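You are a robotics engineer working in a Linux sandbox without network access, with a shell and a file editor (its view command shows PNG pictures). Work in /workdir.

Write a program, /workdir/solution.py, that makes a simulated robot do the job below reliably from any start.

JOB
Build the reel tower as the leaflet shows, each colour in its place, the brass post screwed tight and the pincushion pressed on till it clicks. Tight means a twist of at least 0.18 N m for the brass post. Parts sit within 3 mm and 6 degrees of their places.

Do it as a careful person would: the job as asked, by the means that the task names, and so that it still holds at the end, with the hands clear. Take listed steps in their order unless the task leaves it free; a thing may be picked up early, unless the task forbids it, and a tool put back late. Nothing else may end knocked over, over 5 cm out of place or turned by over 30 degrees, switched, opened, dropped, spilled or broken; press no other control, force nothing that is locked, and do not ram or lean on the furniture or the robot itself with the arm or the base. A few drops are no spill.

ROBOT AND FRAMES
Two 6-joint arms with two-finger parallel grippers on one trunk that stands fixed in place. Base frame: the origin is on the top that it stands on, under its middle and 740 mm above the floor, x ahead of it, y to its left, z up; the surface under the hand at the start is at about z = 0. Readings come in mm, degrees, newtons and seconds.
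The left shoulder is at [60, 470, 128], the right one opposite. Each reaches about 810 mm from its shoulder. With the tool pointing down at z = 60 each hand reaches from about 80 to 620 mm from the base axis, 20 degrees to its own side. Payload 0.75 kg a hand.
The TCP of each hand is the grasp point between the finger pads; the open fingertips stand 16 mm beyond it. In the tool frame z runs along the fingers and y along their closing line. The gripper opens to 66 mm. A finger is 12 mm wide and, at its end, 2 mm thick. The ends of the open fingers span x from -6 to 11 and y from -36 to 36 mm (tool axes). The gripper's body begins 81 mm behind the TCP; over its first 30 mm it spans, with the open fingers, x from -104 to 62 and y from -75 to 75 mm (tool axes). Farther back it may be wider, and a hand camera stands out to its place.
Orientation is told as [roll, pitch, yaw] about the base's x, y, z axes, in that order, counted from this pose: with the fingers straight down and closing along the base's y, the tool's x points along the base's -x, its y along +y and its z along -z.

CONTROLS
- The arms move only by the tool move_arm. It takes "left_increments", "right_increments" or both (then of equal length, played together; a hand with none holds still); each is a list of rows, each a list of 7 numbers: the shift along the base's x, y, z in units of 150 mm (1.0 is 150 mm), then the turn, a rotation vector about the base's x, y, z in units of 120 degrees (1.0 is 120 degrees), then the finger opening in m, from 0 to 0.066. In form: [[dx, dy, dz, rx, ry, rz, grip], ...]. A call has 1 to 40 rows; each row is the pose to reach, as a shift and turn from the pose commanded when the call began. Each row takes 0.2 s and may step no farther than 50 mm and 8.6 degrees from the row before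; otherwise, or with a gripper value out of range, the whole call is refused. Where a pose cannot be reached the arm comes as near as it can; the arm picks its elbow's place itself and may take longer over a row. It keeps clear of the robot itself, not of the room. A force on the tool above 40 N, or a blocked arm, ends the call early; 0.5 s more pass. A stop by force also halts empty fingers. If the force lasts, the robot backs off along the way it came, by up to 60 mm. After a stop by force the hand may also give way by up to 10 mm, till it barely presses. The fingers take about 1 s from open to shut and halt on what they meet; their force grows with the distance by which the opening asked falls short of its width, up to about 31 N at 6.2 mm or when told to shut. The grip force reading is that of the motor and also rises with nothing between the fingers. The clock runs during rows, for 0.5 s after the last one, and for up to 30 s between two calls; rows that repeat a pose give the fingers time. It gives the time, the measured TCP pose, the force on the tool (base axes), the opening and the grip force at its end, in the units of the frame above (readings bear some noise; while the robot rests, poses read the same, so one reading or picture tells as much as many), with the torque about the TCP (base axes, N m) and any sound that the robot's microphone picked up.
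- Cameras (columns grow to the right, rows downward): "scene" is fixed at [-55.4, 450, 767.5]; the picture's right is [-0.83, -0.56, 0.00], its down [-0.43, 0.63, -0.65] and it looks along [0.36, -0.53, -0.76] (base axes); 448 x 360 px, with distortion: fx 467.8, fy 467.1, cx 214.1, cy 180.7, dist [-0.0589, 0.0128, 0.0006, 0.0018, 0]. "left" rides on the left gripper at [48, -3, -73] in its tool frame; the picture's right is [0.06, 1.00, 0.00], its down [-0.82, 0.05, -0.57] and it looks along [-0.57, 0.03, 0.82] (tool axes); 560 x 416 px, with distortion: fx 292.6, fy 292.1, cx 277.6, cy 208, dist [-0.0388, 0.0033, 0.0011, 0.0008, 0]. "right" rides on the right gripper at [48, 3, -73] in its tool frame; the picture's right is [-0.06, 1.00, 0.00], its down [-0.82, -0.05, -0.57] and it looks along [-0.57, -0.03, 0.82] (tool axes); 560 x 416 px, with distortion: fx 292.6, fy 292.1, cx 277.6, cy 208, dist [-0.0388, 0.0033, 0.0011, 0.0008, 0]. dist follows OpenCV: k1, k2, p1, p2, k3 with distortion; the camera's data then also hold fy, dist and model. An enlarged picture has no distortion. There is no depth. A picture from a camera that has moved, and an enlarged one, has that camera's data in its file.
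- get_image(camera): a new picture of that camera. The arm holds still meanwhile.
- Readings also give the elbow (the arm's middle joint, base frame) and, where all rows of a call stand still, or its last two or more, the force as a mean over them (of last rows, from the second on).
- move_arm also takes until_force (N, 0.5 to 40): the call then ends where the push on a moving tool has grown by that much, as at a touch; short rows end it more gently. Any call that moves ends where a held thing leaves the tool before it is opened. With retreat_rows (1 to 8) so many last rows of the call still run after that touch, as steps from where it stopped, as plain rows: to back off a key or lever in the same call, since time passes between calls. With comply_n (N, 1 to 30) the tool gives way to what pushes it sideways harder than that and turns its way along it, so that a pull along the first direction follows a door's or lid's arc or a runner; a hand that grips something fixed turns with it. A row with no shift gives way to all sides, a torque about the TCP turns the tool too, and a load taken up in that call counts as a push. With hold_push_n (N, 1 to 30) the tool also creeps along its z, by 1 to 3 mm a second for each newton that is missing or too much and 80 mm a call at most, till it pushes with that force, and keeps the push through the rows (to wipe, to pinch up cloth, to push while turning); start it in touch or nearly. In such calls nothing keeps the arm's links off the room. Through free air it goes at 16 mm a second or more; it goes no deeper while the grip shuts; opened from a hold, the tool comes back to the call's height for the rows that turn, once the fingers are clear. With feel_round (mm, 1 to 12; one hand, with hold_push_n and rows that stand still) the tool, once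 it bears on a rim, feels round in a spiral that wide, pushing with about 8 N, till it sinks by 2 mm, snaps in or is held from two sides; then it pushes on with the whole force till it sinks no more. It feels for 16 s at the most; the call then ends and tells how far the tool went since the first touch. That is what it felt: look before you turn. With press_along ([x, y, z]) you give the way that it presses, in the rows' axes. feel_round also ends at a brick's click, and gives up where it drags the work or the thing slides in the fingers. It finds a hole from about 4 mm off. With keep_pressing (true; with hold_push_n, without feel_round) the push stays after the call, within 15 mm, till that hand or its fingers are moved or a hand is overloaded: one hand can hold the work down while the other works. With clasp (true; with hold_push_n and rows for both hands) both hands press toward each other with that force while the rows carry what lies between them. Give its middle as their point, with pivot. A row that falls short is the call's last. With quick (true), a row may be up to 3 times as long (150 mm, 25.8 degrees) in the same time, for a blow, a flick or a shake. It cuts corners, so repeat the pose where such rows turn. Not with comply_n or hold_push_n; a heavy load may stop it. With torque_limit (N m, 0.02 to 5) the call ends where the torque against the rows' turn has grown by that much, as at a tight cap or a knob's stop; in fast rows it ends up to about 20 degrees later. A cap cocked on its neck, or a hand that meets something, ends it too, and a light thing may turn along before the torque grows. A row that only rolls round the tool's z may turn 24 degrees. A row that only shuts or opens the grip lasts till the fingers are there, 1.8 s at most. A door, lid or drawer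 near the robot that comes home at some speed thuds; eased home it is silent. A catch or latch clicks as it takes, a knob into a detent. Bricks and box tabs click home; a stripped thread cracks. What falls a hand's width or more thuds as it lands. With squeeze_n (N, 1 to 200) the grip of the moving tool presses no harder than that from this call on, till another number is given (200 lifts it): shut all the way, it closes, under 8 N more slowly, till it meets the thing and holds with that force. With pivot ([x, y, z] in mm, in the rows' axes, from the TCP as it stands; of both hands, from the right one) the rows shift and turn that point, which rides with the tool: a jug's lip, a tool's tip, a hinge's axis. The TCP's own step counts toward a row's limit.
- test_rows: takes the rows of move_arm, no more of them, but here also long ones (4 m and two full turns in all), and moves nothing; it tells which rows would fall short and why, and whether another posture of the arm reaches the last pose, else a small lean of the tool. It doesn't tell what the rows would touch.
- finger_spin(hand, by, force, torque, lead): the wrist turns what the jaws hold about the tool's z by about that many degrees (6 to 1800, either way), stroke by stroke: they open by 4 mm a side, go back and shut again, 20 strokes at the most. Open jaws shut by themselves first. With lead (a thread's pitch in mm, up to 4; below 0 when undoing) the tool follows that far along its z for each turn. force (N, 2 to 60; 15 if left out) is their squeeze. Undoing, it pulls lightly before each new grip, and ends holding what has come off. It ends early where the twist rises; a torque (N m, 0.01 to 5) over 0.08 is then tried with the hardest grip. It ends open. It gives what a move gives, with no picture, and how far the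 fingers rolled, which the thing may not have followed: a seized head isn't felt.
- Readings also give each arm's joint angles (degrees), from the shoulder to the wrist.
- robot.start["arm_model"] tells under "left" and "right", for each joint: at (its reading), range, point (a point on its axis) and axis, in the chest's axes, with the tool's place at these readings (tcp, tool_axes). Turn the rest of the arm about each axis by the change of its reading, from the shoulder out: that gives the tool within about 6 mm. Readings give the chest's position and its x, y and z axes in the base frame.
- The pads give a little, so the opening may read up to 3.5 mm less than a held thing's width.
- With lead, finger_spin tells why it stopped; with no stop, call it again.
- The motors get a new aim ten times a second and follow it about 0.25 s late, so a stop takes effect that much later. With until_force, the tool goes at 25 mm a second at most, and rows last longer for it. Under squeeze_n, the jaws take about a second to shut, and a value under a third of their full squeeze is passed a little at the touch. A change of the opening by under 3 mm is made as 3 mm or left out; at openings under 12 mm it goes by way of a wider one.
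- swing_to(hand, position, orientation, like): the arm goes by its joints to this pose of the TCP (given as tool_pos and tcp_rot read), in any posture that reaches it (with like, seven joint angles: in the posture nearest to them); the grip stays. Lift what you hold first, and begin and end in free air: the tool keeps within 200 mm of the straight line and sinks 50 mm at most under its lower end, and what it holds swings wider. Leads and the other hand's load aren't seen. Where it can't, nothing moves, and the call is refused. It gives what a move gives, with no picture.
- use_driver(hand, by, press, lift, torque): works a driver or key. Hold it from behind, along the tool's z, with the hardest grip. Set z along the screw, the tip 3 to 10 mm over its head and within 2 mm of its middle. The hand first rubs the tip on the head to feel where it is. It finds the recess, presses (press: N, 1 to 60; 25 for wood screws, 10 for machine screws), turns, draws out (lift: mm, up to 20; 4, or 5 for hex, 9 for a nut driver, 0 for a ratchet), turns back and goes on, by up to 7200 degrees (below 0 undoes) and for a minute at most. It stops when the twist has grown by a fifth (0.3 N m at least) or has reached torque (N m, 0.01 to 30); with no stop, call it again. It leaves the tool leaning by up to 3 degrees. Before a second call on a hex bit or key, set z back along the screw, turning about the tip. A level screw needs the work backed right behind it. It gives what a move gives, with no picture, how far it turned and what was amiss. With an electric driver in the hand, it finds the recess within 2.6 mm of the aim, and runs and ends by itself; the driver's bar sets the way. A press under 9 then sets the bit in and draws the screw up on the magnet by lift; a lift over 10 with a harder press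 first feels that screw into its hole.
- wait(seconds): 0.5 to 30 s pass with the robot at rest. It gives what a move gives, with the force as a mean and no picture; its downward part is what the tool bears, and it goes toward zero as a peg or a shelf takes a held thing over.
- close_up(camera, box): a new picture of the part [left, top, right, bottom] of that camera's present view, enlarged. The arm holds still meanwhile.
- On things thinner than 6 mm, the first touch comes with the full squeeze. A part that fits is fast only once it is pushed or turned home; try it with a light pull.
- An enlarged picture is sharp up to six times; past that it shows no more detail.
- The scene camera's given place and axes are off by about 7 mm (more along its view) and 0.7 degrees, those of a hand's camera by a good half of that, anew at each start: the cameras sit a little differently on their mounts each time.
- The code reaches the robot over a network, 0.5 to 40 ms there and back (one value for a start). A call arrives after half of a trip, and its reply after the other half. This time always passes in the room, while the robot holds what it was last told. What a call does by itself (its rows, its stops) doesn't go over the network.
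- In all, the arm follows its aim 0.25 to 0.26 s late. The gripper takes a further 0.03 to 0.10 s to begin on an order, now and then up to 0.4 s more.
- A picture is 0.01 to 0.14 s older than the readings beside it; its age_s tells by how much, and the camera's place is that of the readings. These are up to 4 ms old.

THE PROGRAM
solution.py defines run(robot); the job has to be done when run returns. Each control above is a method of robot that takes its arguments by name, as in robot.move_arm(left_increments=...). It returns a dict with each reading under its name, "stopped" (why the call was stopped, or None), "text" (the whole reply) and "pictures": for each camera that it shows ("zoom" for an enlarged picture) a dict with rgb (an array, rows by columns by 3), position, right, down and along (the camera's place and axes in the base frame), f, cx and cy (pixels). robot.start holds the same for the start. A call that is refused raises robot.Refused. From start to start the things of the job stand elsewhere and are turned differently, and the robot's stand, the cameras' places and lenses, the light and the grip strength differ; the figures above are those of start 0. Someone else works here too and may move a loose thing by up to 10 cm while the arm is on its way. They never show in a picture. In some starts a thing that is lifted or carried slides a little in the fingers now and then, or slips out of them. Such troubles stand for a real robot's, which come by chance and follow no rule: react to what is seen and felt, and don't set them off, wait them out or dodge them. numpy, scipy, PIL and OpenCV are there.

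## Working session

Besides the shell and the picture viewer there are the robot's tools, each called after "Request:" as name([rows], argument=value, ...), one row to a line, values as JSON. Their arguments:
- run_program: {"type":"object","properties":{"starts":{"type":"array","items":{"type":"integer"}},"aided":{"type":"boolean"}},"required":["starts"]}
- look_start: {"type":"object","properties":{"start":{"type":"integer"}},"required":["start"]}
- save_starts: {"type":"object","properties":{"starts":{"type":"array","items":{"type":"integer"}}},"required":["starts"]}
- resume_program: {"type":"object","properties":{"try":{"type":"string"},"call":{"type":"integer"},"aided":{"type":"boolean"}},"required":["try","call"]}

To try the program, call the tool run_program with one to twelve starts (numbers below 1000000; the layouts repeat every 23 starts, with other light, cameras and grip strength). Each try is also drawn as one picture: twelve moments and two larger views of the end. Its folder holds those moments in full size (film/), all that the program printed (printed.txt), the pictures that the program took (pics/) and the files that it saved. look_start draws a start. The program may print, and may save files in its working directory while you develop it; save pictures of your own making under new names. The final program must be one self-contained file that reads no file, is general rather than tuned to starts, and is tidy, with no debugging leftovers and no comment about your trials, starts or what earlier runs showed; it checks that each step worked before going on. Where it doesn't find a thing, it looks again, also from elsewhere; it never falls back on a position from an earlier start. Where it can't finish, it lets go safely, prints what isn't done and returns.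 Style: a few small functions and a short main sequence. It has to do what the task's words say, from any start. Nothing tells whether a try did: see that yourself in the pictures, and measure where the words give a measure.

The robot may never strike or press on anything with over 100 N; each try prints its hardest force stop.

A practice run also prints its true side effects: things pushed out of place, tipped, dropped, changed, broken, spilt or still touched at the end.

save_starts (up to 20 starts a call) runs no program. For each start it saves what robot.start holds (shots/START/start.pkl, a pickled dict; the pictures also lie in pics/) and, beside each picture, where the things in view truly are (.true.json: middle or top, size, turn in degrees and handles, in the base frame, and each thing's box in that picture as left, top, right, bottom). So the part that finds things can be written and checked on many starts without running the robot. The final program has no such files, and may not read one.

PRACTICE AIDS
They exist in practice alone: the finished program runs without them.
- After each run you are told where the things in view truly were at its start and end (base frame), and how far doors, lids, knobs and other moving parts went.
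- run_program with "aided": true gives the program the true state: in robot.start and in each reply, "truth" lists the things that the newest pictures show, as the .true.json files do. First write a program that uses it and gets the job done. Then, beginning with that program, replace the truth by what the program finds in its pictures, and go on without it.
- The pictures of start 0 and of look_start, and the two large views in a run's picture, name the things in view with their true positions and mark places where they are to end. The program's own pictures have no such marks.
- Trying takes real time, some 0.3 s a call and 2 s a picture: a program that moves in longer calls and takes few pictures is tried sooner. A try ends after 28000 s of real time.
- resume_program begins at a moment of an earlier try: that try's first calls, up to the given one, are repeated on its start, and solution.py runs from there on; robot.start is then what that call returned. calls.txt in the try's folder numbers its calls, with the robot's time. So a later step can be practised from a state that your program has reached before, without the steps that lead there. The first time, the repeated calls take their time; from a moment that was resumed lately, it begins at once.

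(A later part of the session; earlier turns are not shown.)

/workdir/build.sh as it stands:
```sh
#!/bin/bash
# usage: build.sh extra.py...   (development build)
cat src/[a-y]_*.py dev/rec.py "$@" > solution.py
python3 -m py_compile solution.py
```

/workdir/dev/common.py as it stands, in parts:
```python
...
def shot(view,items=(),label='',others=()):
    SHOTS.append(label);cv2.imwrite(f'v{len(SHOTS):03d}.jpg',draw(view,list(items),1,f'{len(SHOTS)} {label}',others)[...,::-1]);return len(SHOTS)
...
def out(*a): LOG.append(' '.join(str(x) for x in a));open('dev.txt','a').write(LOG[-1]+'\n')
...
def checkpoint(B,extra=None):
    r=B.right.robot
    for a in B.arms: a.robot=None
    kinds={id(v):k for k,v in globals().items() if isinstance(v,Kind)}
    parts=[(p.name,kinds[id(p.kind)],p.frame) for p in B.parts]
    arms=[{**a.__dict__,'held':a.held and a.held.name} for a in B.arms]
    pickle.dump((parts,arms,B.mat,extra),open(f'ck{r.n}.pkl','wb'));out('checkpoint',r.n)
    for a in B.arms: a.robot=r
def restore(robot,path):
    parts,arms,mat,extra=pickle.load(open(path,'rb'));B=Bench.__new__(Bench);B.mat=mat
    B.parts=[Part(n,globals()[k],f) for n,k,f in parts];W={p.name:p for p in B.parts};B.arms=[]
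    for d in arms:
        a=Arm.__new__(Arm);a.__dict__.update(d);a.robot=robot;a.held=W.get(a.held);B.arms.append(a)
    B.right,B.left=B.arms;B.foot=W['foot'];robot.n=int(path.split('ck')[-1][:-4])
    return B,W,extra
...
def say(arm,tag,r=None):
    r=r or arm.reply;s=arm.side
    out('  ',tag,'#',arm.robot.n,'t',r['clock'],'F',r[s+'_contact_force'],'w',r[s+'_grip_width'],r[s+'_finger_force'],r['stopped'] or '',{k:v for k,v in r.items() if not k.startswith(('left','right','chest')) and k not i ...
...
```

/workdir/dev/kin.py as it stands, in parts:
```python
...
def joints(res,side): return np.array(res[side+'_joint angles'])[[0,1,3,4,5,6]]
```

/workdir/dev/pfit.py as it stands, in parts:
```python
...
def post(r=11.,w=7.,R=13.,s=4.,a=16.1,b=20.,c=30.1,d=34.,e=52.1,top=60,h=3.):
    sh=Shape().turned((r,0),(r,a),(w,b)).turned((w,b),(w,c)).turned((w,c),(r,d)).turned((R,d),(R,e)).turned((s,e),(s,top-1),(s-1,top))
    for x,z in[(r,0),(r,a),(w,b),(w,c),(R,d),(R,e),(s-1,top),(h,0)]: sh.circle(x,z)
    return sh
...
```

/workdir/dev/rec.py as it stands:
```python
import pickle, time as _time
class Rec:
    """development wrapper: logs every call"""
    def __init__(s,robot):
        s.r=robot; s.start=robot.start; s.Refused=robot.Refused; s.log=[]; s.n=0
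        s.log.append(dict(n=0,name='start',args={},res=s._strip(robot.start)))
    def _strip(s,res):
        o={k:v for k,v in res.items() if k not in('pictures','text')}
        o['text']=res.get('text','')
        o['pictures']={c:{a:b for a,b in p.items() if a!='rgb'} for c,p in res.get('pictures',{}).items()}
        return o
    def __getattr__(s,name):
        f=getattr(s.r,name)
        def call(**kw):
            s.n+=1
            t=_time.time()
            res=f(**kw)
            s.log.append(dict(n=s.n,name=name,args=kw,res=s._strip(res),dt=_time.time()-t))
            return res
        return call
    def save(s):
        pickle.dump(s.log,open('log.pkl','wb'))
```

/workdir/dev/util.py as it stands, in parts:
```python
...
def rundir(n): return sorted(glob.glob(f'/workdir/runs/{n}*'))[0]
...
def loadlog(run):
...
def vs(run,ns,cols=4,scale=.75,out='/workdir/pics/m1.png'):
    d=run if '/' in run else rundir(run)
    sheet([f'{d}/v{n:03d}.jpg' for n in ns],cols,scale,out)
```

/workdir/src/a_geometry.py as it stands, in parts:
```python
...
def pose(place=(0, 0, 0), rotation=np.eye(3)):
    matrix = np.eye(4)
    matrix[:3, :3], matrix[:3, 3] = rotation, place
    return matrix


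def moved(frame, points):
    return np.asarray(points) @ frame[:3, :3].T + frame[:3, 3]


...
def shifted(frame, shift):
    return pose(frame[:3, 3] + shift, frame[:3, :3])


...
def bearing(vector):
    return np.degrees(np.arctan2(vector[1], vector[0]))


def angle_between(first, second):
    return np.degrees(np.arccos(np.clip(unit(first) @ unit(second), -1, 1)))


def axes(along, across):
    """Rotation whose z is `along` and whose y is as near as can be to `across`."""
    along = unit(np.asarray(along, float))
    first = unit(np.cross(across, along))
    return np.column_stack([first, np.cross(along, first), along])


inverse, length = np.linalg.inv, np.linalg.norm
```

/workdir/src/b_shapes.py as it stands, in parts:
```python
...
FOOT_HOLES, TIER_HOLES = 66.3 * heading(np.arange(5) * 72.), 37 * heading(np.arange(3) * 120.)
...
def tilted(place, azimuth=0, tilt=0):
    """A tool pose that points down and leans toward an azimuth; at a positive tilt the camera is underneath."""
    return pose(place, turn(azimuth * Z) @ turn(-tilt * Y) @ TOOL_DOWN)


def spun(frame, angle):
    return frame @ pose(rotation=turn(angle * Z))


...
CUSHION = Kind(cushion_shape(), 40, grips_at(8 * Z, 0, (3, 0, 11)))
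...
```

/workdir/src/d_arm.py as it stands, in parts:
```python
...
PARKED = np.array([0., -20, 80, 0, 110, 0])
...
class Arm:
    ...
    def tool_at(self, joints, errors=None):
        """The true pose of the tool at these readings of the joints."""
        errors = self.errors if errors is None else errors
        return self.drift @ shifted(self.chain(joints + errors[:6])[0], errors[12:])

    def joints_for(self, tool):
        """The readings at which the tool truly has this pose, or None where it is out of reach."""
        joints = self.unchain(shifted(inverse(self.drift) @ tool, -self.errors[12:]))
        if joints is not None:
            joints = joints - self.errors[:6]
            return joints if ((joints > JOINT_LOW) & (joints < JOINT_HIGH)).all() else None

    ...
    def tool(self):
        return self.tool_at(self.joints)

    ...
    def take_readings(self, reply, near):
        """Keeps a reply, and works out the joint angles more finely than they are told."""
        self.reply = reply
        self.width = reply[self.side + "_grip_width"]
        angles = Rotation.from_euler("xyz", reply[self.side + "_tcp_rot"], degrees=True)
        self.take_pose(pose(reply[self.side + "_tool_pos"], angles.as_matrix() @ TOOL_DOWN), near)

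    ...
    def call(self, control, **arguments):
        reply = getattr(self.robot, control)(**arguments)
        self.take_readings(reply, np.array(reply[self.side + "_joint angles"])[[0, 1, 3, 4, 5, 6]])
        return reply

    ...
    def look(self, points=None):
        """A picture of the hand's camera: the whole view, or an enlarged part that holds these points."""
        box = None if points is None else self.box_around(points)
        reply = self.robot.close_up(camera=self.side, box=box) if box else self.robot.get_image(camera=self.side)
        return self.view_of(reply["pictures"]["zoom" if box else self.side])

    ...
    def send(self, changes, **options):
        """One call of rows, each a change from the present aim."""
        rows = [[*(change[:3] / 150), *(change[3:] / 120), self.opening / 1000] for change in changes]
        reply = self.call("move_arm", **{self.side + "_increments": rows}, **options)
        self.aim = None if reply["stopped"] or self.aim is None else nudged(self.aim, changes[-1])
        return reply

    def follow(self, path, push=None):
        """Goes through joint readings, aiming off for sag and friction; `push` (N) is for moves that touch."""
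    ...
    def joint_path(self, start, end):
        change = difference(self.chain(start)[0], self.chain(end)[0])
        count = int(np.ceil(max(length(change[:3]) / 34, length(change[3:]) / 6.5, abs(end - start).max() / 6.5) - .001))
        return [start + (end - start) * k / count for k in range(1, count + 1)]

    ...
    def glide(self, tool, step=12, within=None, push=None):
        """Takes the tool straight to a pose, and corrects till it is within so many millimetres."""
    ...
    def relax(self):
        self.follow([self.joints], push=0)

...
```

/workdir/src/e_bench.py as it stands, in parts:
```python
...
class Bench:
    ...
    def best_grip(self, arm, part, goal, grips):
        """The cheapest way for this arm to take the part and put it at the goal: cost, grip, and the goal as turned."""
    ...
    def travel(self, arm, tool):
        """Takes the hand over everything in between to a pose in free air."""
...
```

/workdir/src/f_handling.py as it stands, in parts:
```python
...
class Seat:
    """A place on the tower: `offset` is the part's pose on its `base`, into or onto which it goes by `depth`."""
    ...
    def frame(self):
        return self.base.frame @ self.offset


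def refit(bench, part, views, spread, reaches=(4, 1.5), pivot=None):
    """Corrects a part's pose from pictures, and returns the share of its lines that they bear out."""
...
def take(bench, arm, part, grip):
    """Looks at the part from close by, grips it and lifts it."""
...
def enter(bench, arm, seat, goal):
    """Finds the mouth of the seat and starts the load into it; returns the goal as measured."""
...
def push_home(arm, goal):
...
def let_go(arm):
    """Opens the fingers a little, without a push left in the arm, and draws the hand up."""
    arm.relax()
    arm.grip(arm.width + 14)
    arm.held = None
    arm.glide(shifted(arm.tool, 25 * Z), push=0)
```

View /workdir/pics/m1.png

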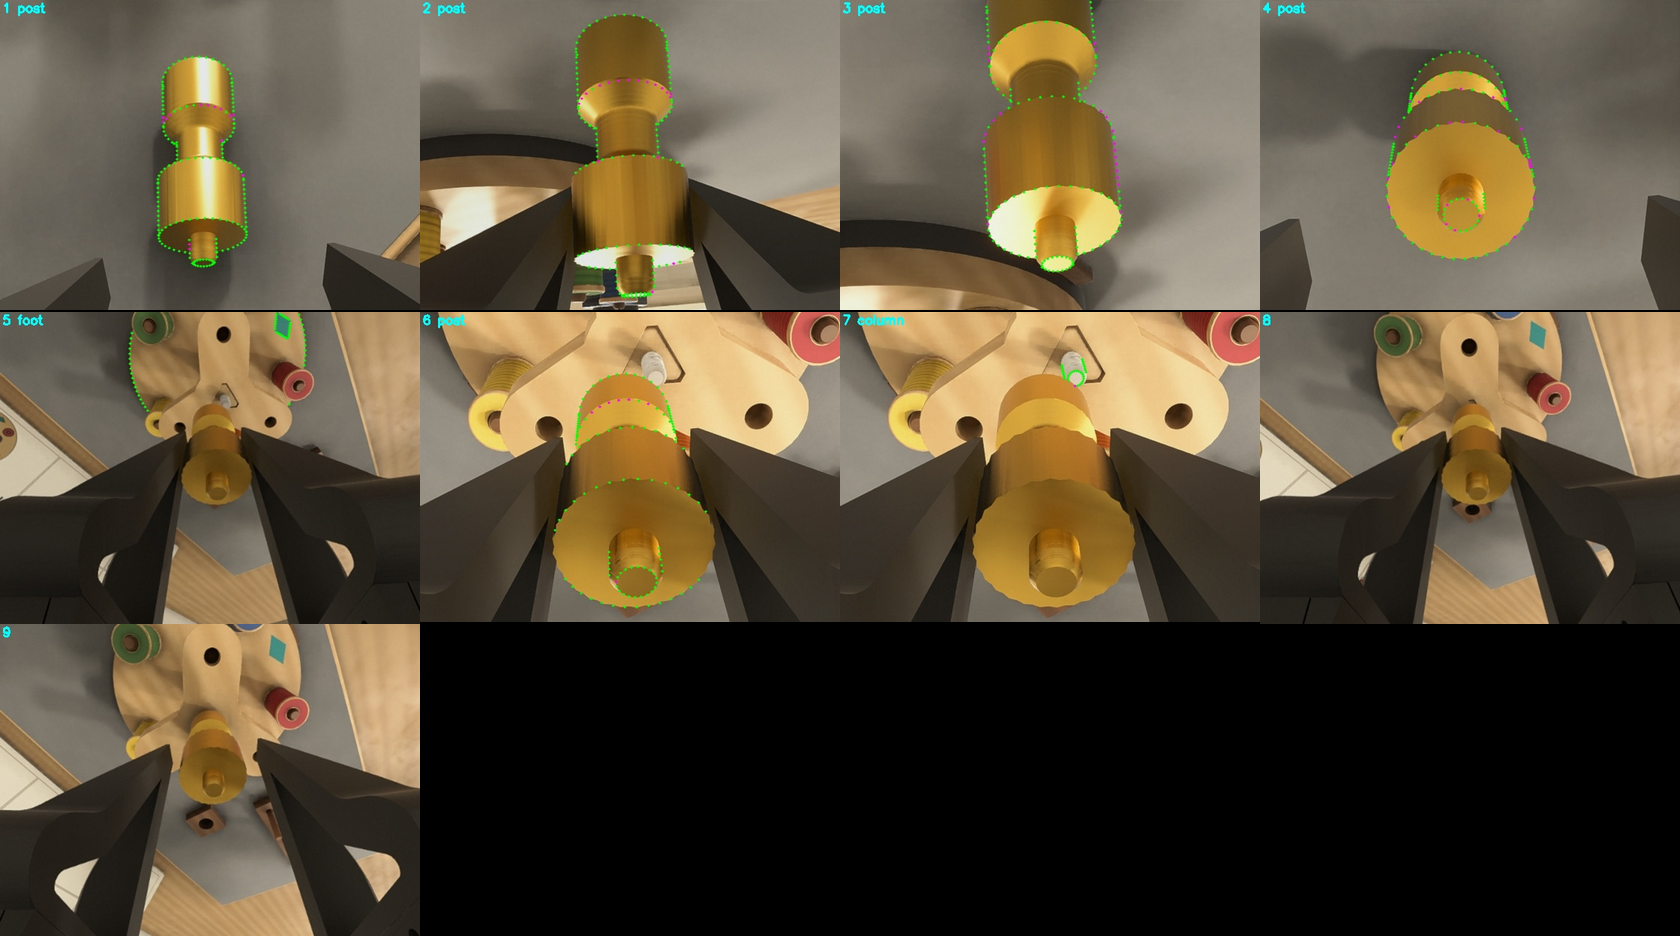

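```bash
cd /workdir && cat > dev/exp6.py <<'EOF'
def park_others(B,arm):
    for o in B.arms:
        if o is not arm and abs(o.joints-PARKED).max()>10: B.travel(o,o.tool_at(PARKED))
def body(robot):
    B,W,_=restore(robot,'/workdir/runs/014_start0/ck342.pkl');a,b=B.arms;post=W['post'];robot.n=344
    a.take_readings(robot.start,np.array(robot.start['right_joint angles'])[[0,1,3,4,5,6]]);a.held=None;a.aim=None
    post.frame=W['column'].frame@pose(104*Z)
    for k in range(3):
        refit(B,post,[a.look(post.corners)],[1,1,3,1,1,3],(6,2,1));out(post.frame[:3,3])
        r=a.call('finger_spin',hand='right',by=1080,force=15,torque=.25,lead=1.0);say(a,'spin');out(a.tool, r['right_wrist_torque'])
        if r['fingers rolled']<1000: break
    refit(B,post,[a.look(post.corners)],[1,1,3,1,1,3],(6,2,1));out(post.frame[:3,3])
    out(r['text'][-400:])
    shot(a.look());checkpoint(B)
EOF
./build.sh dev/common.py dev/exp6.py
```

```text
(no output)
```

Request:
resume_program(try="014_start0", call=344)

```text
start 0: the program ran to its end; ended at 619 s after 4 calls; force stops 0; side effects: none; picture: runs/015_start0/film.png
truly, at the start (base frame, mm): reel peg middle [255.0, 200.0, 40.0], turned -90.0 degrees; silk reel middle [428.0, -194.0, 31.0], turned -130.0 degrees; reel peg middle [255.0, 152.0, 40.0], turned -90.0 degrees; silk reel middle [136.0, -147.0, 13.0], turned -88.0 degrees; reel peg middle [255.0, 104.0, 40.0], turned -90.0 degrees; silk reel middle [483.0, -383.0, 31.0], turned 60.0 degrees; reel peg middle [255.0, 56.0, 40.0], turned -90.0 degrees; silk reel middle [189.0, 34.0, 31.0], turned 8.0 degrees; reel peg middle [310.0, 200.0, 40.0], turned -90.0 degrees; silk reel middle [190.0, -312.0, 31.0], turned -91.0 degrees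; reel peg middle [310.0, 152.0, 40.0], turned -90.0 degrees; silk reel middle [356.0, -478.0, 31.0], turned 115.0 degrees; reel peg middle [310.0, 104.0, 40.0], turned -90.0 degrees; silk reel middle [253.0, -505.0, 31.0], turned -154.0 degrees; reel peg middle [310.0, 56.0, 40.0], turned -90.0 degrees; silk reel middle [427.0, -338.0, 31.0], turned -175.0 degrees
truly, at the end (base frame, mm): reel peg middle [321.0, -183.0, 50.0], turned 98.0 degrees; silk reel middle [247.0, -80.0, 55.0], turned -130.0 degrees; reel peg middle [246.0, -159.0, 50.0], turned -114.0 degrees; silk reel middle [321.0, -57.0, 55.0], turned 30.0 degrees; reel peg middle [321.0, -56.0, 50.0], turned -88.0 degrees; silk reel middle [367.0, -119.0, 55.0], turned 76.0 degrees; reel peg middle [255.0, 56.0, 40.0], turned -90.0 degrees; silk reel middle [321.0, -183.0, 55.0], turned -35.0 degrees; reel peg middle [367.0, -120.0, 50.0], turned 29.0 degrees; silk reel middle [246.0, -158.0, 55.0], turned -76.0 degrees; reel peg middle [246.0, -81.0, 50.0], turned -124.0 degrees; silk reel middle [356.0, -478.0, 31.0], turned 115.0 degrees; reel peg middle [310.0, 104.0, 40.0], turned -90.0 degrees; silk reel middle [253.0, -505.0, 31.0], turned -154.0 degrees; reel peg middle [310.0, 56.0, 40.0], turned -90.0 degrees; silk reel middle [427.0, -338.0, 31.0], turned -175.0 degrees
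```

```bash
cd /workdir && cat runs/015_start0/dev.txt; ls runs/015_start0; python3 -c "
import sys; sys.path.insert(0,'dev')
from util import *
n=len(glob.glob(rundir('015')+'/v*.jpg'))
vs('015',range(1,n+1),3,1)
"
```

```text
   v1 post 0.87 [ 0.4 -0.8 -0.7  0.4  0.5 -0. ]
[ 300.87 -121.22  122.42]
   spin # 346 t 618.5 F [-1.8, -3.4, -1.4] w 59.5 0.1  {'fingers rolled': 950.0, 'strokes': 6}
[[   0.09    1.     -0.02  299.  ]
 [   1.     -0.09   -0.03 -116.04]
 [  -0.03   -0.02   -1.    169.74]
 [   0.      0.      0.      1.  ]] [0.13, -0.14, 0.03]
   v2 post 0.86 [-0.8 -0.3 -2.2  0.2 -0.3 -0. ]
[ 300.07 -121.52  120.23]
.1]
right_contact_force: [-1.8, -3.4, -1.4]
right_mean force: [-2.36, -3.46, -2.41]
right_wrist_torque: [0.13, -0.14, 0.03]
right_grip_width: 59.5
right_finger_force: 0.1
right_joint angles: [55.6, 15.0, 0.0, 81.4, 2.0, 85.0, 150.4]
right_elbow: [136.0, -359.0, 402.0]
chest position: [-0.0, 0.2, 128.0]
chest axes: [[1.0, 0.0, 0.0], [0.0, 1.0, 0.0], [0.0, 0.0, 1.0]]
fingers rolled: 950.0
strokes: 6
checkpoint 348
calls.txt
ck348.pkl
dev.txt
film
film.png
follows.pkl
log.pkl
pics
printed.txt
solution.py
v001.jpg
v002.jpg
v003.jpg
```

View /workdir/pics/m1.png

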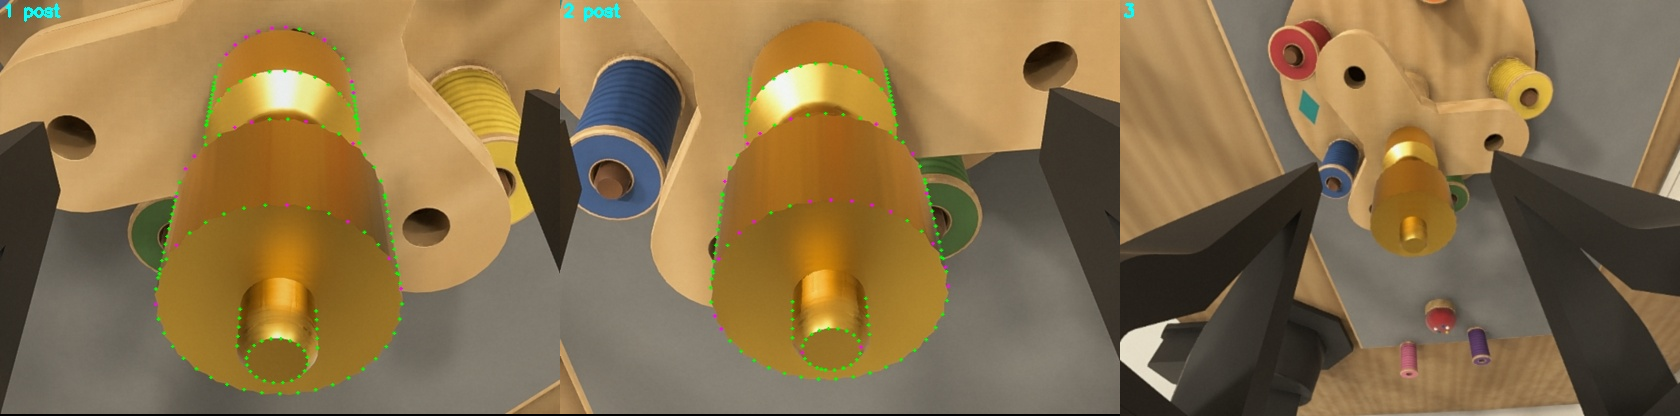

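```bash
cd /workdir && python3 -c "
import sys; sys.path.insert(0,'dev')
from util import *
L=loadlog('015')
for l in L:
    print(l['name'],l['args'],{k:v for k,v in l['res'].items() if not k.startswith(('left','chest','pictures','text','arm_model'))})
"; cat runs/015_start0/printed.txt
```

```text
start {} {'stopped': None, 'clock': 546.6, 'right_tool_pos': [296.2, -114.6, 168.5], 'right_tcp_rot': [-1.7, 1.7, -44.8], 'right_contact_force': [-2.2, -3.5, -1.9], 'right_mean force': [-2.78, -3.97, -1.78], 'right_wrist_torque': [0.01, -0.08, 0.03], 'right_grip_width': 59.3, 'right_finger_force': 0.2, 'right_joint angles': [55.4, 14.6, 0.0, 82.1, 2.0, 84.6, 100.0], 'right_elbow': [136.1, -360.0, 403.0], 'fingers rolled': 720.0, 'strokes': 6}
close_up {'camera': 'right', 'box': [182, 118, 385, 269]} {'stopped': None, '2.71 times; it has an f, cx and cy of its own': ''}
finger_spin {'hand': 'right', 'by': 1080, 'force': 15, 'torque': 0.25, 'lead': 1.0} {'stopped': None, 'clock': 618.5, 'right_tool_pos': [296.2, -112.8, 169.5], 'right_tcp_rot': [-2.4, -0.3, -95.1], 'right_contact_force': [-1.8, -3.4, -1.4], 'right_mean force': [-2.36, -3.46, -2.41], 'right_wrist_torque': [0.13, -0.14, 0.03], 'right_grip_width': 59.5, 'right_finger_force': 0.1, 'right_joint angles': [55.6, 15.0, 0.0, 81.4, 2.0, 85.0, 150.4], 'right_elbow': [136.0, -359.0, 402.0], 'fingers rolled': 950.0, 'strokes': 6}
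close_up {'camera': 'right', 'box': [196, 119, 398, 269]} {'stopped': None, '2.73 times; it has an f, cx and cy of its own': ''}
get_image {'camera': 'right'} {'stopped': None, 'taken': ''}
```

```bash
cd /workdir && python3 -c "
import sys; sys.path.insert(0,'dev')
from util import *
L=loadlog('015')
print(repr(L[2]['res']['text'][:200]))
"
cat > dev/exp6.py <<'EOF'
def park_others(B,arm):
    for o in B.arms:
        if o is not arm and abs(o.joints-PARKED).max()>10: B.travel(o,o.tool_at(PARKED))
def resume(robot,path,n=None):
    B,W,_=restore(robot,path);robot.n=n or robot.n
    for a in B.arms:
        if a.side+'_tool_pos' in robot.start: a.take_readings(robot.start,np.array(robot.start[a.side+'_joint angles'])[[0,1,3,4,5,6]])
        a.aim=None
    return B,W
def body(robot):
    B,W=resume(robot,'/workdir/runs/015_start0/ck348.pkl',346);a,b=B.arms;post=W['post'];a.held=None
    out(robot.start['text'])
    shot(a.look())
    a.opening=45
    c,grip,goal=B.best_grip(a,post,post.frame,[tilted(43*Z)@inverse(pose([0,0,4]))])
    q=a.joints.copy();q[5]=-60;a.follow(a.joint_path(a.joints,q))
    t=a.tool;a.glide(pose(moved(post.frame,47*Z),axes(-Z,t[:3,1])),within=1.5)
    a.grip(0,squeeze_n=200);say(a,'grip');out(a.reply['right_wrist_torque'],a.joints)
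    for k in range(16):
        r=a.send([np.r_[0,0,0,2*a.aim[:3,2]]]*3);out(k,r['right_wrist_torque'],a.joints,r['right_contact_force'],r['stopped'],[k for k in r if not k.startswith(('left','right','chest'))])
        if abs(r['right_wrist_torque'][2])>.3: break
    shot(a.look())
    a.relax();a.grip(45);shot(a.look())
    r=a.call('finger_spin',hand='right',by=360,force=15,torque=.25,lead=1.0);say(a,'spin');out(r['text'])
EOF
./build.sh dev/common.py dev/exp6.py
```

```text
'clock: 618.5\nleft_tool_pos: [310.5, 471.3, 385.2]\nleft_tcp_rot: [0.1, -10.6, 0.0]\nleft_contact_force: [1.3, -0.1, -0.4]\nleft_mean force: [0.1, 0.17, 0.3]\nleft_wrist_torque: [0.0, -0.01, 0.0]\nleft_grip'
```

Request:
resume_program(try="015_start0", call=346)

```text
start 0: the program ran to its end; ended at 650 s after 14 calls; force stops 0; side effects: none; picture: runs/016_start0/film.png
truly, at the start (base frame, mm): reel peg middle [255.0, 200.0, 40.0], turned -90.0 degrees; silk reel middle [428.0, -194.0, 31.0], turned -130.0 degrees; reel peg middle [255.0, 152.0, 40.0], turned -90.0 degrees; silk reel middle [136.0, -147.0, 13.0], turned -88.0 degrees; reel peg middle [255.0, 104.0, 40.0], turned -90.0 degrees; silk reel middle [483.0, -383.0, 31.0], turned 60.0 degrees; reel peg middle [255.0, 56.0, 40.0], turned -90.0 degrees; silk reel middle [189.0, 34.0, 31.0], turned 8.0 degrees; reel peg middle [310.0, 200.0, 40.0], turned -90.0 degrees; silk reel middle [190.0, -312.0, 31.0], turned -91.0 degrees; reel peg middle [310.0, 152.0, 40.0], turned -90.0 degrees; silk reel middle [356.0, -478.0, 31.0], turned 115.0 degrees; reel peg middle [310.0, 104.0, 40.0], turned -90.0 degrees; silk reel middle [253.0, -505.0, 31.0], turned -154.0 degrees; reel peg middle [310.0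, 56.0, 40.0], turned -90.0 degrees; silk reel middle [427.0, -338.0, 31.0], turned -175.0 degrees
truly, at the end (base frame, mm): reel peg middle [321.0, -183.0, 50.0], turned 98.0 degrees; silk reel middle [247.0, -80.0, 55.0], turned -130.0 degrees; silk reel middle [321.0, -57.0, 55.0], turned 30.0 degrees; silk reel middle [367.0, -120.0, 55.0], turned 76.0 degrees; reel peg middle [255.0, 56.0, 40.0], turned -90.0 degrees; silk reel middle [321.0, -183.0, 55.0], turned -36.0 degrees; silk reel middle [246.0, -158.0, 55.0], turned -76.0 degrees; reel peg middle [246.0, -81.0, 50.0], turned -124.0 degrees; silk reel middle [356.0, -478.0, 31.0], turned 115.0 degrees; reel peg middle [310.0, 104.0, 40.0], turned -90.0 degrees; silk reel middle [253.0, -505.0, 31.0], turned -154.0 degrees; reel peg middle [310.0, 56.0, 40.0], turned -90.0 degrees; tower column middle [300.0, -120.0, 78.0], turned 30.0 degrees; upper tier middle [310.0, -120.0, 115.0], turned -91.0 degrees; brass post middle [300.0, -120.0, 152.0], turned -179.0 degrees; tower pincushion middle [307.0, -411.0, 25.0], turned -61.0 degrees
```

```bash
cd /workdir && grep -v '^left\|^chest' runs/016_start0/dev.txt | cut -c1-250
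```

```text
clock: 618.5
right_tool_pos: [296.1, -112.7, 169.5]
right_tcp_rot: [-2.4, -0.3, -95.1]
right_contact_force: [-1.8, -3.0, -2.6]
right_mean force: [-2.35, -3.53, -2.42]
right_wrist_torque: [0.09, -0.13, 0.03]
right_grip_width: 59.5
right_finger_force: 0.2
right_joint angles: [55.6, 15.0, 0.0, 81.4, 2.0, 85.0, 150.4]
right_elbow: [136.1, -359.0, 402.0]
fingers rolled: 950.0
strokes: 6
   grip # 352 t 629.0 F [2.6, 3.3, -0.3] w 25.2 30.9  
[0.14, -0.07, -0.01] [ 55.05  12.48  85.35   1.8   81.26 -60.32]
0 [0.18, -0.08, 0.1] [ 55.03  12.43  85.4    1.78  81.22 -59.13] [3.0, 4.8, -0.2] None ['stopped', 'text', 'clock', 'pictures']
1 [0.08, 0.01, 0.27] [ 55.03  12.32  85.59   1.76  81.11 -57.93] [3.6, 4.5, 0.2] None ['stopped', 'text', 'clock', 'pictures']
2 [-0.17, 0.0, 0.32] [ 55.04  12.27  85.66   1.74  81.05 -56.72] [4.9, 5.8, 1.5] None ['stopped', 'text', 'clock', 'pictures']
   spin # 360 t 650.2 F [0.4, -0.1, -1.6] w 39.4 0.2 the twist at the wrist rose to the torque asked for {'fingers rolled': 47.0, 'strokes': 2}
clock: 650.2
right_tool_pos: [296.9, -118.7, 167.2]
right_tcp_rot: [1.7, -1.2, 54.0]
right_contact_force: [0.4, -0.1, -1.6]
right_mean force: [-0.2, -0.42, -0.66]
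right_wrist_torque: [0.04, -0.06, 0.0]
right_grip_width: 39.4
right_finger_force: 0.2
right_joint angles: [55.2, 12.4, 0.0, 85.5, 1.7, 80.9, 0.9]
right_elbow: [129.9, -369.1, 407.9]
fingers rolled: 47.0
strokes: 2
stopped: the twist at the wrist rose to the torque asked for
```

```bash
cd /workdir
cat >> dev/common.py <<'EOF'
def park_others(B,arm):
    for o in B.arms:
        if o is not arm and abs(o.joints-PARKED).max()>10: B.travel(o,o.tool_at(PARKED))
def resume(robot,path,n=None):
    B,W,_=restore(robot,path);robot.n=n or robot.n
    for a in B.arms:
        if a.side+'_tool_pos' in robot.start: a.take_readings(robot.start,np.array(robot.start[a.side+'_joint angles'])[[0,1,3,4,5,6]])
        a.aim=None
    return B,W
def fit_part(B,part,seat,arms=None,grips=None):
    plans=[(*B.best_grip(arm,part,seat.frame,grips or part.kind.grips),arm) for arm in arms or B.arms]
    c,grip,goal,arm=min(plans,key=lambda p:p[0])
    out('==',part.name,arm.side,round(c,1),None if grip is None else (round(angle_between(grip[:3,2],-Z)*np.sign(.01-grip[2,0])),arm.joints_for(part.frame@grip).round(),arm.joints_for(goal@grip).round()))
    park_others(B,arm)
    take(B,arm,part,grip)
    goal=enter(B,arm,seat,goal);push_home(arm,goal);let_go(arm);part.frame=goal
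    t=arm.tool;arm.glide(shifted(t,-25*t[:3,2]))
    refit(B,part,[arm.look(part.corners)],[1,1,3,1.5,1.5,3],(6,2,1));checkpoint(B)
EOF
cat > dev/exp6.py <<'EOF'
def body(robot):
    B,W=resume(robot,'/workdir/runs/015_start0/ck348.pkl',360);a,b=B.arms;post=W['post'];a.held=None;a.opening=45
    a.glide(shifted(a.tool,40*Z),push=0)
    tier=W['tier'];tier.frame=spun(tier.frame,-120*round(bearing(tier.frame[:3,0])/120));out(tier.frame)
    pegs={2:'peg0',0:'peg4',1:'peg5'}
    for h,n in pegs.items(): fit_part(B,W[n],Seat(tier,pose(TIER_HOLES[h]+3*Z),11))
    for h,n in enumerate(['pink','purple','white']): fit_part(B,W[n],Seat(W[pegs[h]],pose(11*Z),51))
    part=W['cushion'];seat=Seat(post,pose(52*Z),8)
    c,grip,goal=B.best_grip(a,part,seat.frame,CUSHION.grips);out(c,grip)
    park_others(B,a);take(B,a,part,grip)
    goal=enter(B,a,Seat(post,pose(-140*Z),200),shifted(goal,-192*Z));goal=shifted(goal,192*Z);checkpoint(B)
    for push in (0,5,10,15,20,25,30):
        a.glide(shifted(goal,-Z)@inverse(a.in_hand),7,push=push)
        say(a,f'push {push} left {(a.tool@a.in_hand)[:3,3]-goal[:3,3]}')
        if 'click' in a.reply['text']: out(a.reply['text']);break
    let_go(a);part.frame=goal
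    t=a.tool;a.glide(shifted(t,-25*t[:3,2]))
    refit(B,part,[a.look(part.corners)],[1,1,3,1.5,1.5,3],(6,2,1));checkpoint(B)
    park_others(B,None)
EOF
./build.sh dev/common.py dev/exp6.py
```

```text
(no output)
```

Request:
resume_program(try="016_start0", call=360)

```text
start 0: the program ran to its end; ended at 824 s after 138 calls; force stops 0; side effects: none; picture: runs/017_start0/film.png
truly, at the start (base frame, mm): reel peg middle [255.0, 200.0, 40.0], turned -90.0 degrees; silk reel middle [428.0, -194.0, 31.0], turned -130.0 degrees; reel peg middle [255.0, 152.0, 40.0], turned -90.0 degrees; silk reel middle [136.0, -147.0, 13.0], turned -88.0 degrees; reel peg middle [255.0, 104.0, 40.0], turned -90.0 degrees; silk reel middle [483.0, -383.0, 31.0], turned 60.0 degrees; reel peg middle [255.0, 56.0, 40.0], turned -90.0 degrees; silk reel middle [189.0, 34.0, 31.0], turned 8.0 degrees; reel peg middle [310.0, 200.0, 40.0], turned -90.0 degrees; silk reel middle [190.0, -312.0, 31.0], turned -91.0 degrees; reel peg middle [310.0, 152.0, 40.0], turned -90.0 degrees; silk reel middle [356.0, -478.0, 31.0], turned 115.0 degrees; reel peg middle [310.0, 104.0, 40.0], turned -90.0 degrees; silk reel middle [253.0, -505.0, 31.0], turned -154.0 degrees; reel peg middle [310.0, 56.0, 40.0], turned -90.0 degrees; silk reel middle [427.0, -338.0, 31.0], turned -175.0 degrees
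truly, at the end (base frame, mm): reel peg middle [321.0, -183.0, 50.0], turned 98.0 degrees; silk reel middle [247.0, -80.0, 55.0], turned -130.0 degrees; reel peg middle [246.0, -159.0, 50.0], turned -114.0 degrees; silk reel middle [321.0, -57.0, 55.0], turned 30.0 degrees; silk reel middle [367.0, -120.0, 55.0], turned 76.0 degrees; reel peg middle [281.0, -152.0, 142.0], turned -89.0 degrees; silk reel middle [321.0, -183.0, 55.0], turned -36.0 degrees; reel peg middle [367.0, -120.0, 50.0], turned 29.0 degrees; silk reel middle [246.0, -158.0, 55.0], turned -76.0 degrees; reel peg middle [246.0, -81.0, 50.0], turned -124.0 degrees; silk reel middle [282.0, -88.0, 144.0], turned -144.0 degrees; reel peg middle [282.0, -88.0, 142.0], turned -107.0 degrees; silk reel middle [337.0, -122.0, 144.0], turned -140.0 degrees; reel peg middle [337.0, -121.0, 142.0], turned 30.0 degrees; silk reel middle [281.0, -151.0, 144.0], turned -130.0 degrees; tower column middle [300.0, -120.0, 78.0], turned 30.0 degrees
```

```bash
cd /workdir && grep -v '^left\|^chest' runs/017_start0/dev.txt | cut -c1-200; python3 -c "
import sys; sys.path.insert(0,'dev')
from util import *
n=len(glob.glob(rundir('017')+'/v*.jpg'))
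vs('017',range(n-7,n+1))
"
```

```text
[[   1.      0.01   -0.    300.56]
 [  -0.01    1.      0.   -121.57]
 [   0.     -0.      1.    106.91]
 [   0.      0.      0.      1.  ]]
== peg0 right 2.2 (12, array([70., 37., 67., -1., 63., 11.]), array([ 54.,  -1., 105.,   3.,  63.,  -5.]))
   v1 peg0 0.78 [ 0.9  0.4 -1.1 -0.  -0.2  0. ]
   gripped # 366 t 659.2 F [-0.7, -0.5, 4.8] w 6.7 31.1  
   v2 foot 1.00 [-0.2  0.5 -0.6 -0.   0.  -0.1]
   v3 peg0 0.96 [ 0.6  1.1 -2.6 -0.9  0.3 -0. ]
   v4 tier 0.86 [ 0.   1.6  0.1 -0.4 -0.1 -0.4]
    line [-0.11  0.21] 3.3
   push 0 sunk 5.8 off [ 0.4 -0.5 -5.8] # 372 t 666.9 F [-2.3, -3.3, -0.3] w 6.7 30.9  
   home 0 left -0.8 # 373 t 667.6 F [4.5, 5.4, 0.9] w 6.7 31.1  
   v5 peg0 0.87 [ 0.3  0.3 -1.1  0.2  0.2 -0. ]
checkpoint 378
== peg4 right 3.6 (12, array([65., 42., 58.,  1., 67.,  5.]), array([  47.,   23.,   72.,   10.,   93., -131.]))
   v6 peg4 0.80 [ 0.9  0.4 -0.8 -0.1 -0.1 -0. ]
   gripped # 382 t 678.9 F [-4.9, -10.1, -0.1] w 6.7 30.4  
   v7 foot 1.00 [-0.4  0.8 -0.6  0.1 -0.  -0. ]
   v8 peg4 1.00 [-1.  -0.4 -2.6  0.5 -1.2  0.2]
   v9 tier 0.89 [-1.1 -1.  -0.2  0.5 -0.2  0.3]
    line [0.18 0.23] 4.3
   push 0 sunk 3.8 off [ 0.1 -0.3 -3.8] # 389 t 688.8 F [-1.8, -1.1, 1.4] w 6.7 31.0  
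   home 0 left -0.2 # 390 t 689.8 F [6.9, 6.9, 1.7] w 6.7 30.9  
   v10 peg4 0.84 [-0.6 -0.3 -1.1  0.  -0.2  0. ]
checkpoint 395
== peg5 left 3.4 (24, array([ 55.,  10., 114.,   3.,  33., -11.]), array([ 67.,  35.,  55.,   2.,  67., -12.]))
   v11 peg5 0.74 [ 2.8 -2.5 -0.9 -0.2  0.1 -0. ]
   gripped # 402 t 709.1 F [-1.9, 3.9, -1.2] w 6.7 31.1  
   v12 foot 1.00 [-1.2 -0.6 -0.4 -0.   0.  -0. ]
   v13 peg5 0.96 [ 0.6 -0.8 -1.1  1.5  1.3  0.1]
   v14 tier 0.80 [ 1.2 -0.8  0.   0.2  0.8 -0.3]
    line [0.83 1.04] 3.4
    line [ 0.4  -1.16] 3.4
    line [-0.13 -0.31] 5.6
   push 0 sunk 6.2 off [ 0.2  0.5 -6.2] # 410 t 717.0 F [-2.3, 6.5, -0.9] w 6.7 31.1  
   home 0 left -0.4 # 411 t 717.7 F [4.8, -10.7, 2.4] w 6.7 31.4  
   v15 peg5 0.87 [ 0.  -0.4 -1.3  0.5 -0.3 -0. ]
checkpoint 416
== pink right 4.9 (0, array([-11., -18., 147.,   2.,  51.,   3.]), array([51., 17., 81.,  1., 81., 52.]))
   v16 pink 0.89 [-0.8 -0.2 -2.2  0.  -0.   0. ]
   gripped # 421 t 733.3 F [-0.5, 1.2, 5.4] w 24.5 30.8  
   v17 foot 1.00 [-0.2 -0.2 -0.1 -0.   0.   0. ]
   v18 pink 0.87 [ 0.3  0.1 -0.4 -0.1 -0.2 -0. ]
   v19 peg4 0.76 [ 1.1  0.2  0.  -0.4  1.5 -0. ]
    line [-0.1  -0.13] 3.2
   push 0 sunk 6.6 off [-0.1  0.2 -6.6] # 427 t 740.3 F [-3.4, -4.5, -1.6] w 24.5 31.2  
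   home 0 left -0.4 # 428 t 742.2 F [6.4, 6.2, 4.0] w 24.5 31.5  
   v20 pink 0.96 [ 0.7 -0.4  0.2  0.3 -0.8  0. ]
checkpoint 433
== purple right 2.8 (0, array([ -2.,  -0., 128.,   2.,  52.,  -3.]), array([ 59.,  16.,  82.,   2.,  80., -60.]))
   v21 purple 0.94 [-1.  -0.1 -2.3  0.1 -0.1  0. ]
   gripped # 437 t 753.3 F [2.6, -0.5, 2.4] w 24.7 30.8  
   v22 foot 1.00 [-0.3  1.3 -0.7  0.1  0.  -0.1]
   v23 purple 0.92 [-0.6  0.1 -0.2 -0.1  0.2 -0.1]
   v24 peg5 0.90 [-0.6  1.2 -0.  -1.4 -0.4 -0. ]
    line [-0.48  0.03] 3.7
   push 0 sunk 6.2 off [ 0.9 -0.3 -6.2] # 444 t 763.1 F [-2.6, -5.4, -2.0] w 24.7 31.4  
   home 0 left 0.7 # 445 t 765.2 F [0.5, 3.2, 7.5] w 24.7 31.0  
   v25 purple 0.95 [-0.3  0.1  0.9  0.7  0.4  0. ]
checkpoint 450
== white right 2.9 (12, array([ 20.,   9., 117.,   0.,  41.,   6.]), array([ 55.,  -1., 105.,   3.,  62.,  -5.]))
   v26 white 0.94 [ 0.1 -0.4 -2.   0.  -0.3  0. ]
   gripped # 455 t 778.6 F [-0.3, 0.6, 6.9] w 24.5 31.2  
   v27 foot 1.00 [ 0.3  0.4 -0.1  0.  -0.  -0.1]
   v28 white 0.91 [ 0.   0.5 -0.1  0.3 -0.1 -0. ]
   v29 peg0 0.86 [-0.5  0.5 -0.1  0.1 -0.1  0. ]
    line [-1.31 -0.5 ] 4.2
    line [0.37 1.09] 3.7
    line [0.46 1.08] 3.8
    line [0.45 0.96] 3.9
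    line [0.35 0.95] 4.0
    line [0.31 0.79] 4.1
    line [0.19 0.45] 4.4
   push 0 sunk 5.1 off [ 0.4 -0.  -5.1] # 467 t 789.4 F [-0.5, -1.4, -0.4] w 24.5 31.1  
   home 0 left 0.5 # 468 t 791.4 F [-0.2, -1.0, 9.7] w 24.5 31.2  
   v30 white 0.93 [ 0.7 -0.1  0.9  0.4 -0.2  0. ]
checkpoint 473
7.28548427828559 [[-0.97 -0.26  0.    2.9 ]
 [-0.26  0.97  0.    0.78]
 [ 0.    0.   -1.   19.  ]
 [ 0.    0.    0.    1.  ]]
   v31 cushion 0.92 [-0.7 -0.  -1.3 -0.4  1.1 -0. ]
   gripped # 477 t 802.4 F [0.6, 0.6, 6.3] w 37.7 30.8  
   v32 foot 1.00 [-0.1  0.6 -0.2  0.   0.  -0.1]
   v33 cushion 0.86 [-0.1  0.1 -0.3  0.1 -0.7 -0.1]
   v34 post 0.82 [ 0.3  1.2 -0.3 -0.7 -0.2  0. ]
    line [-0.94  0.02] 4.0
    line [ 0.9  -0.08] 3.8
    line [-0.08 -0.47] 4.2
   push 0 sunk 5.5 off [ 1.1  1.  -5.5] # 485 t 810.8 F [-1.4, -3.8, 0.5] w 37.7 30.6  
checkpoint 485
   push 0 left [-0.08  0.78  2.41] # 486 t 811.6 F [5.1, 7.3, 4.6] w 36.0 30.1  
   push 5 left [ 0.61 -0.22  2.03] # 487 t 812.4 F [-0.7, -1.9, 8.5] w 36.0 31.1  
   push 10 left [0.81 0.15 2.08] # 488 t 813.1 F [-2.4, -4.0, 4.9] w 36.0 31.1  
   push 15 left [0.77 1.36 1.53] # 489 t 813.8 F [3.8, 5.0, 16.8] w 36.0 30.8  
   push 20 left [0.31 0.22 0.55] # 490 t 814.6 F [2.1, 3.7, 20.4] w 36.0 30.6  {'heard': 'snap'}
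   push 25 left [0.35 0.1  0.46] # 491 t 815.3 F [1.7, 1.8, 22.4] w 36.0 30.7  
   push 30 left [0.41 0.25 0.28] # 492 t 816.1 F [-3.4, -4.1, 22.5] w 36.0 30.0  
   v35 cushion 0.90 [ 0.   0.3  1.9 -0.4  1.2 -0. ]
checkpoint 497
```

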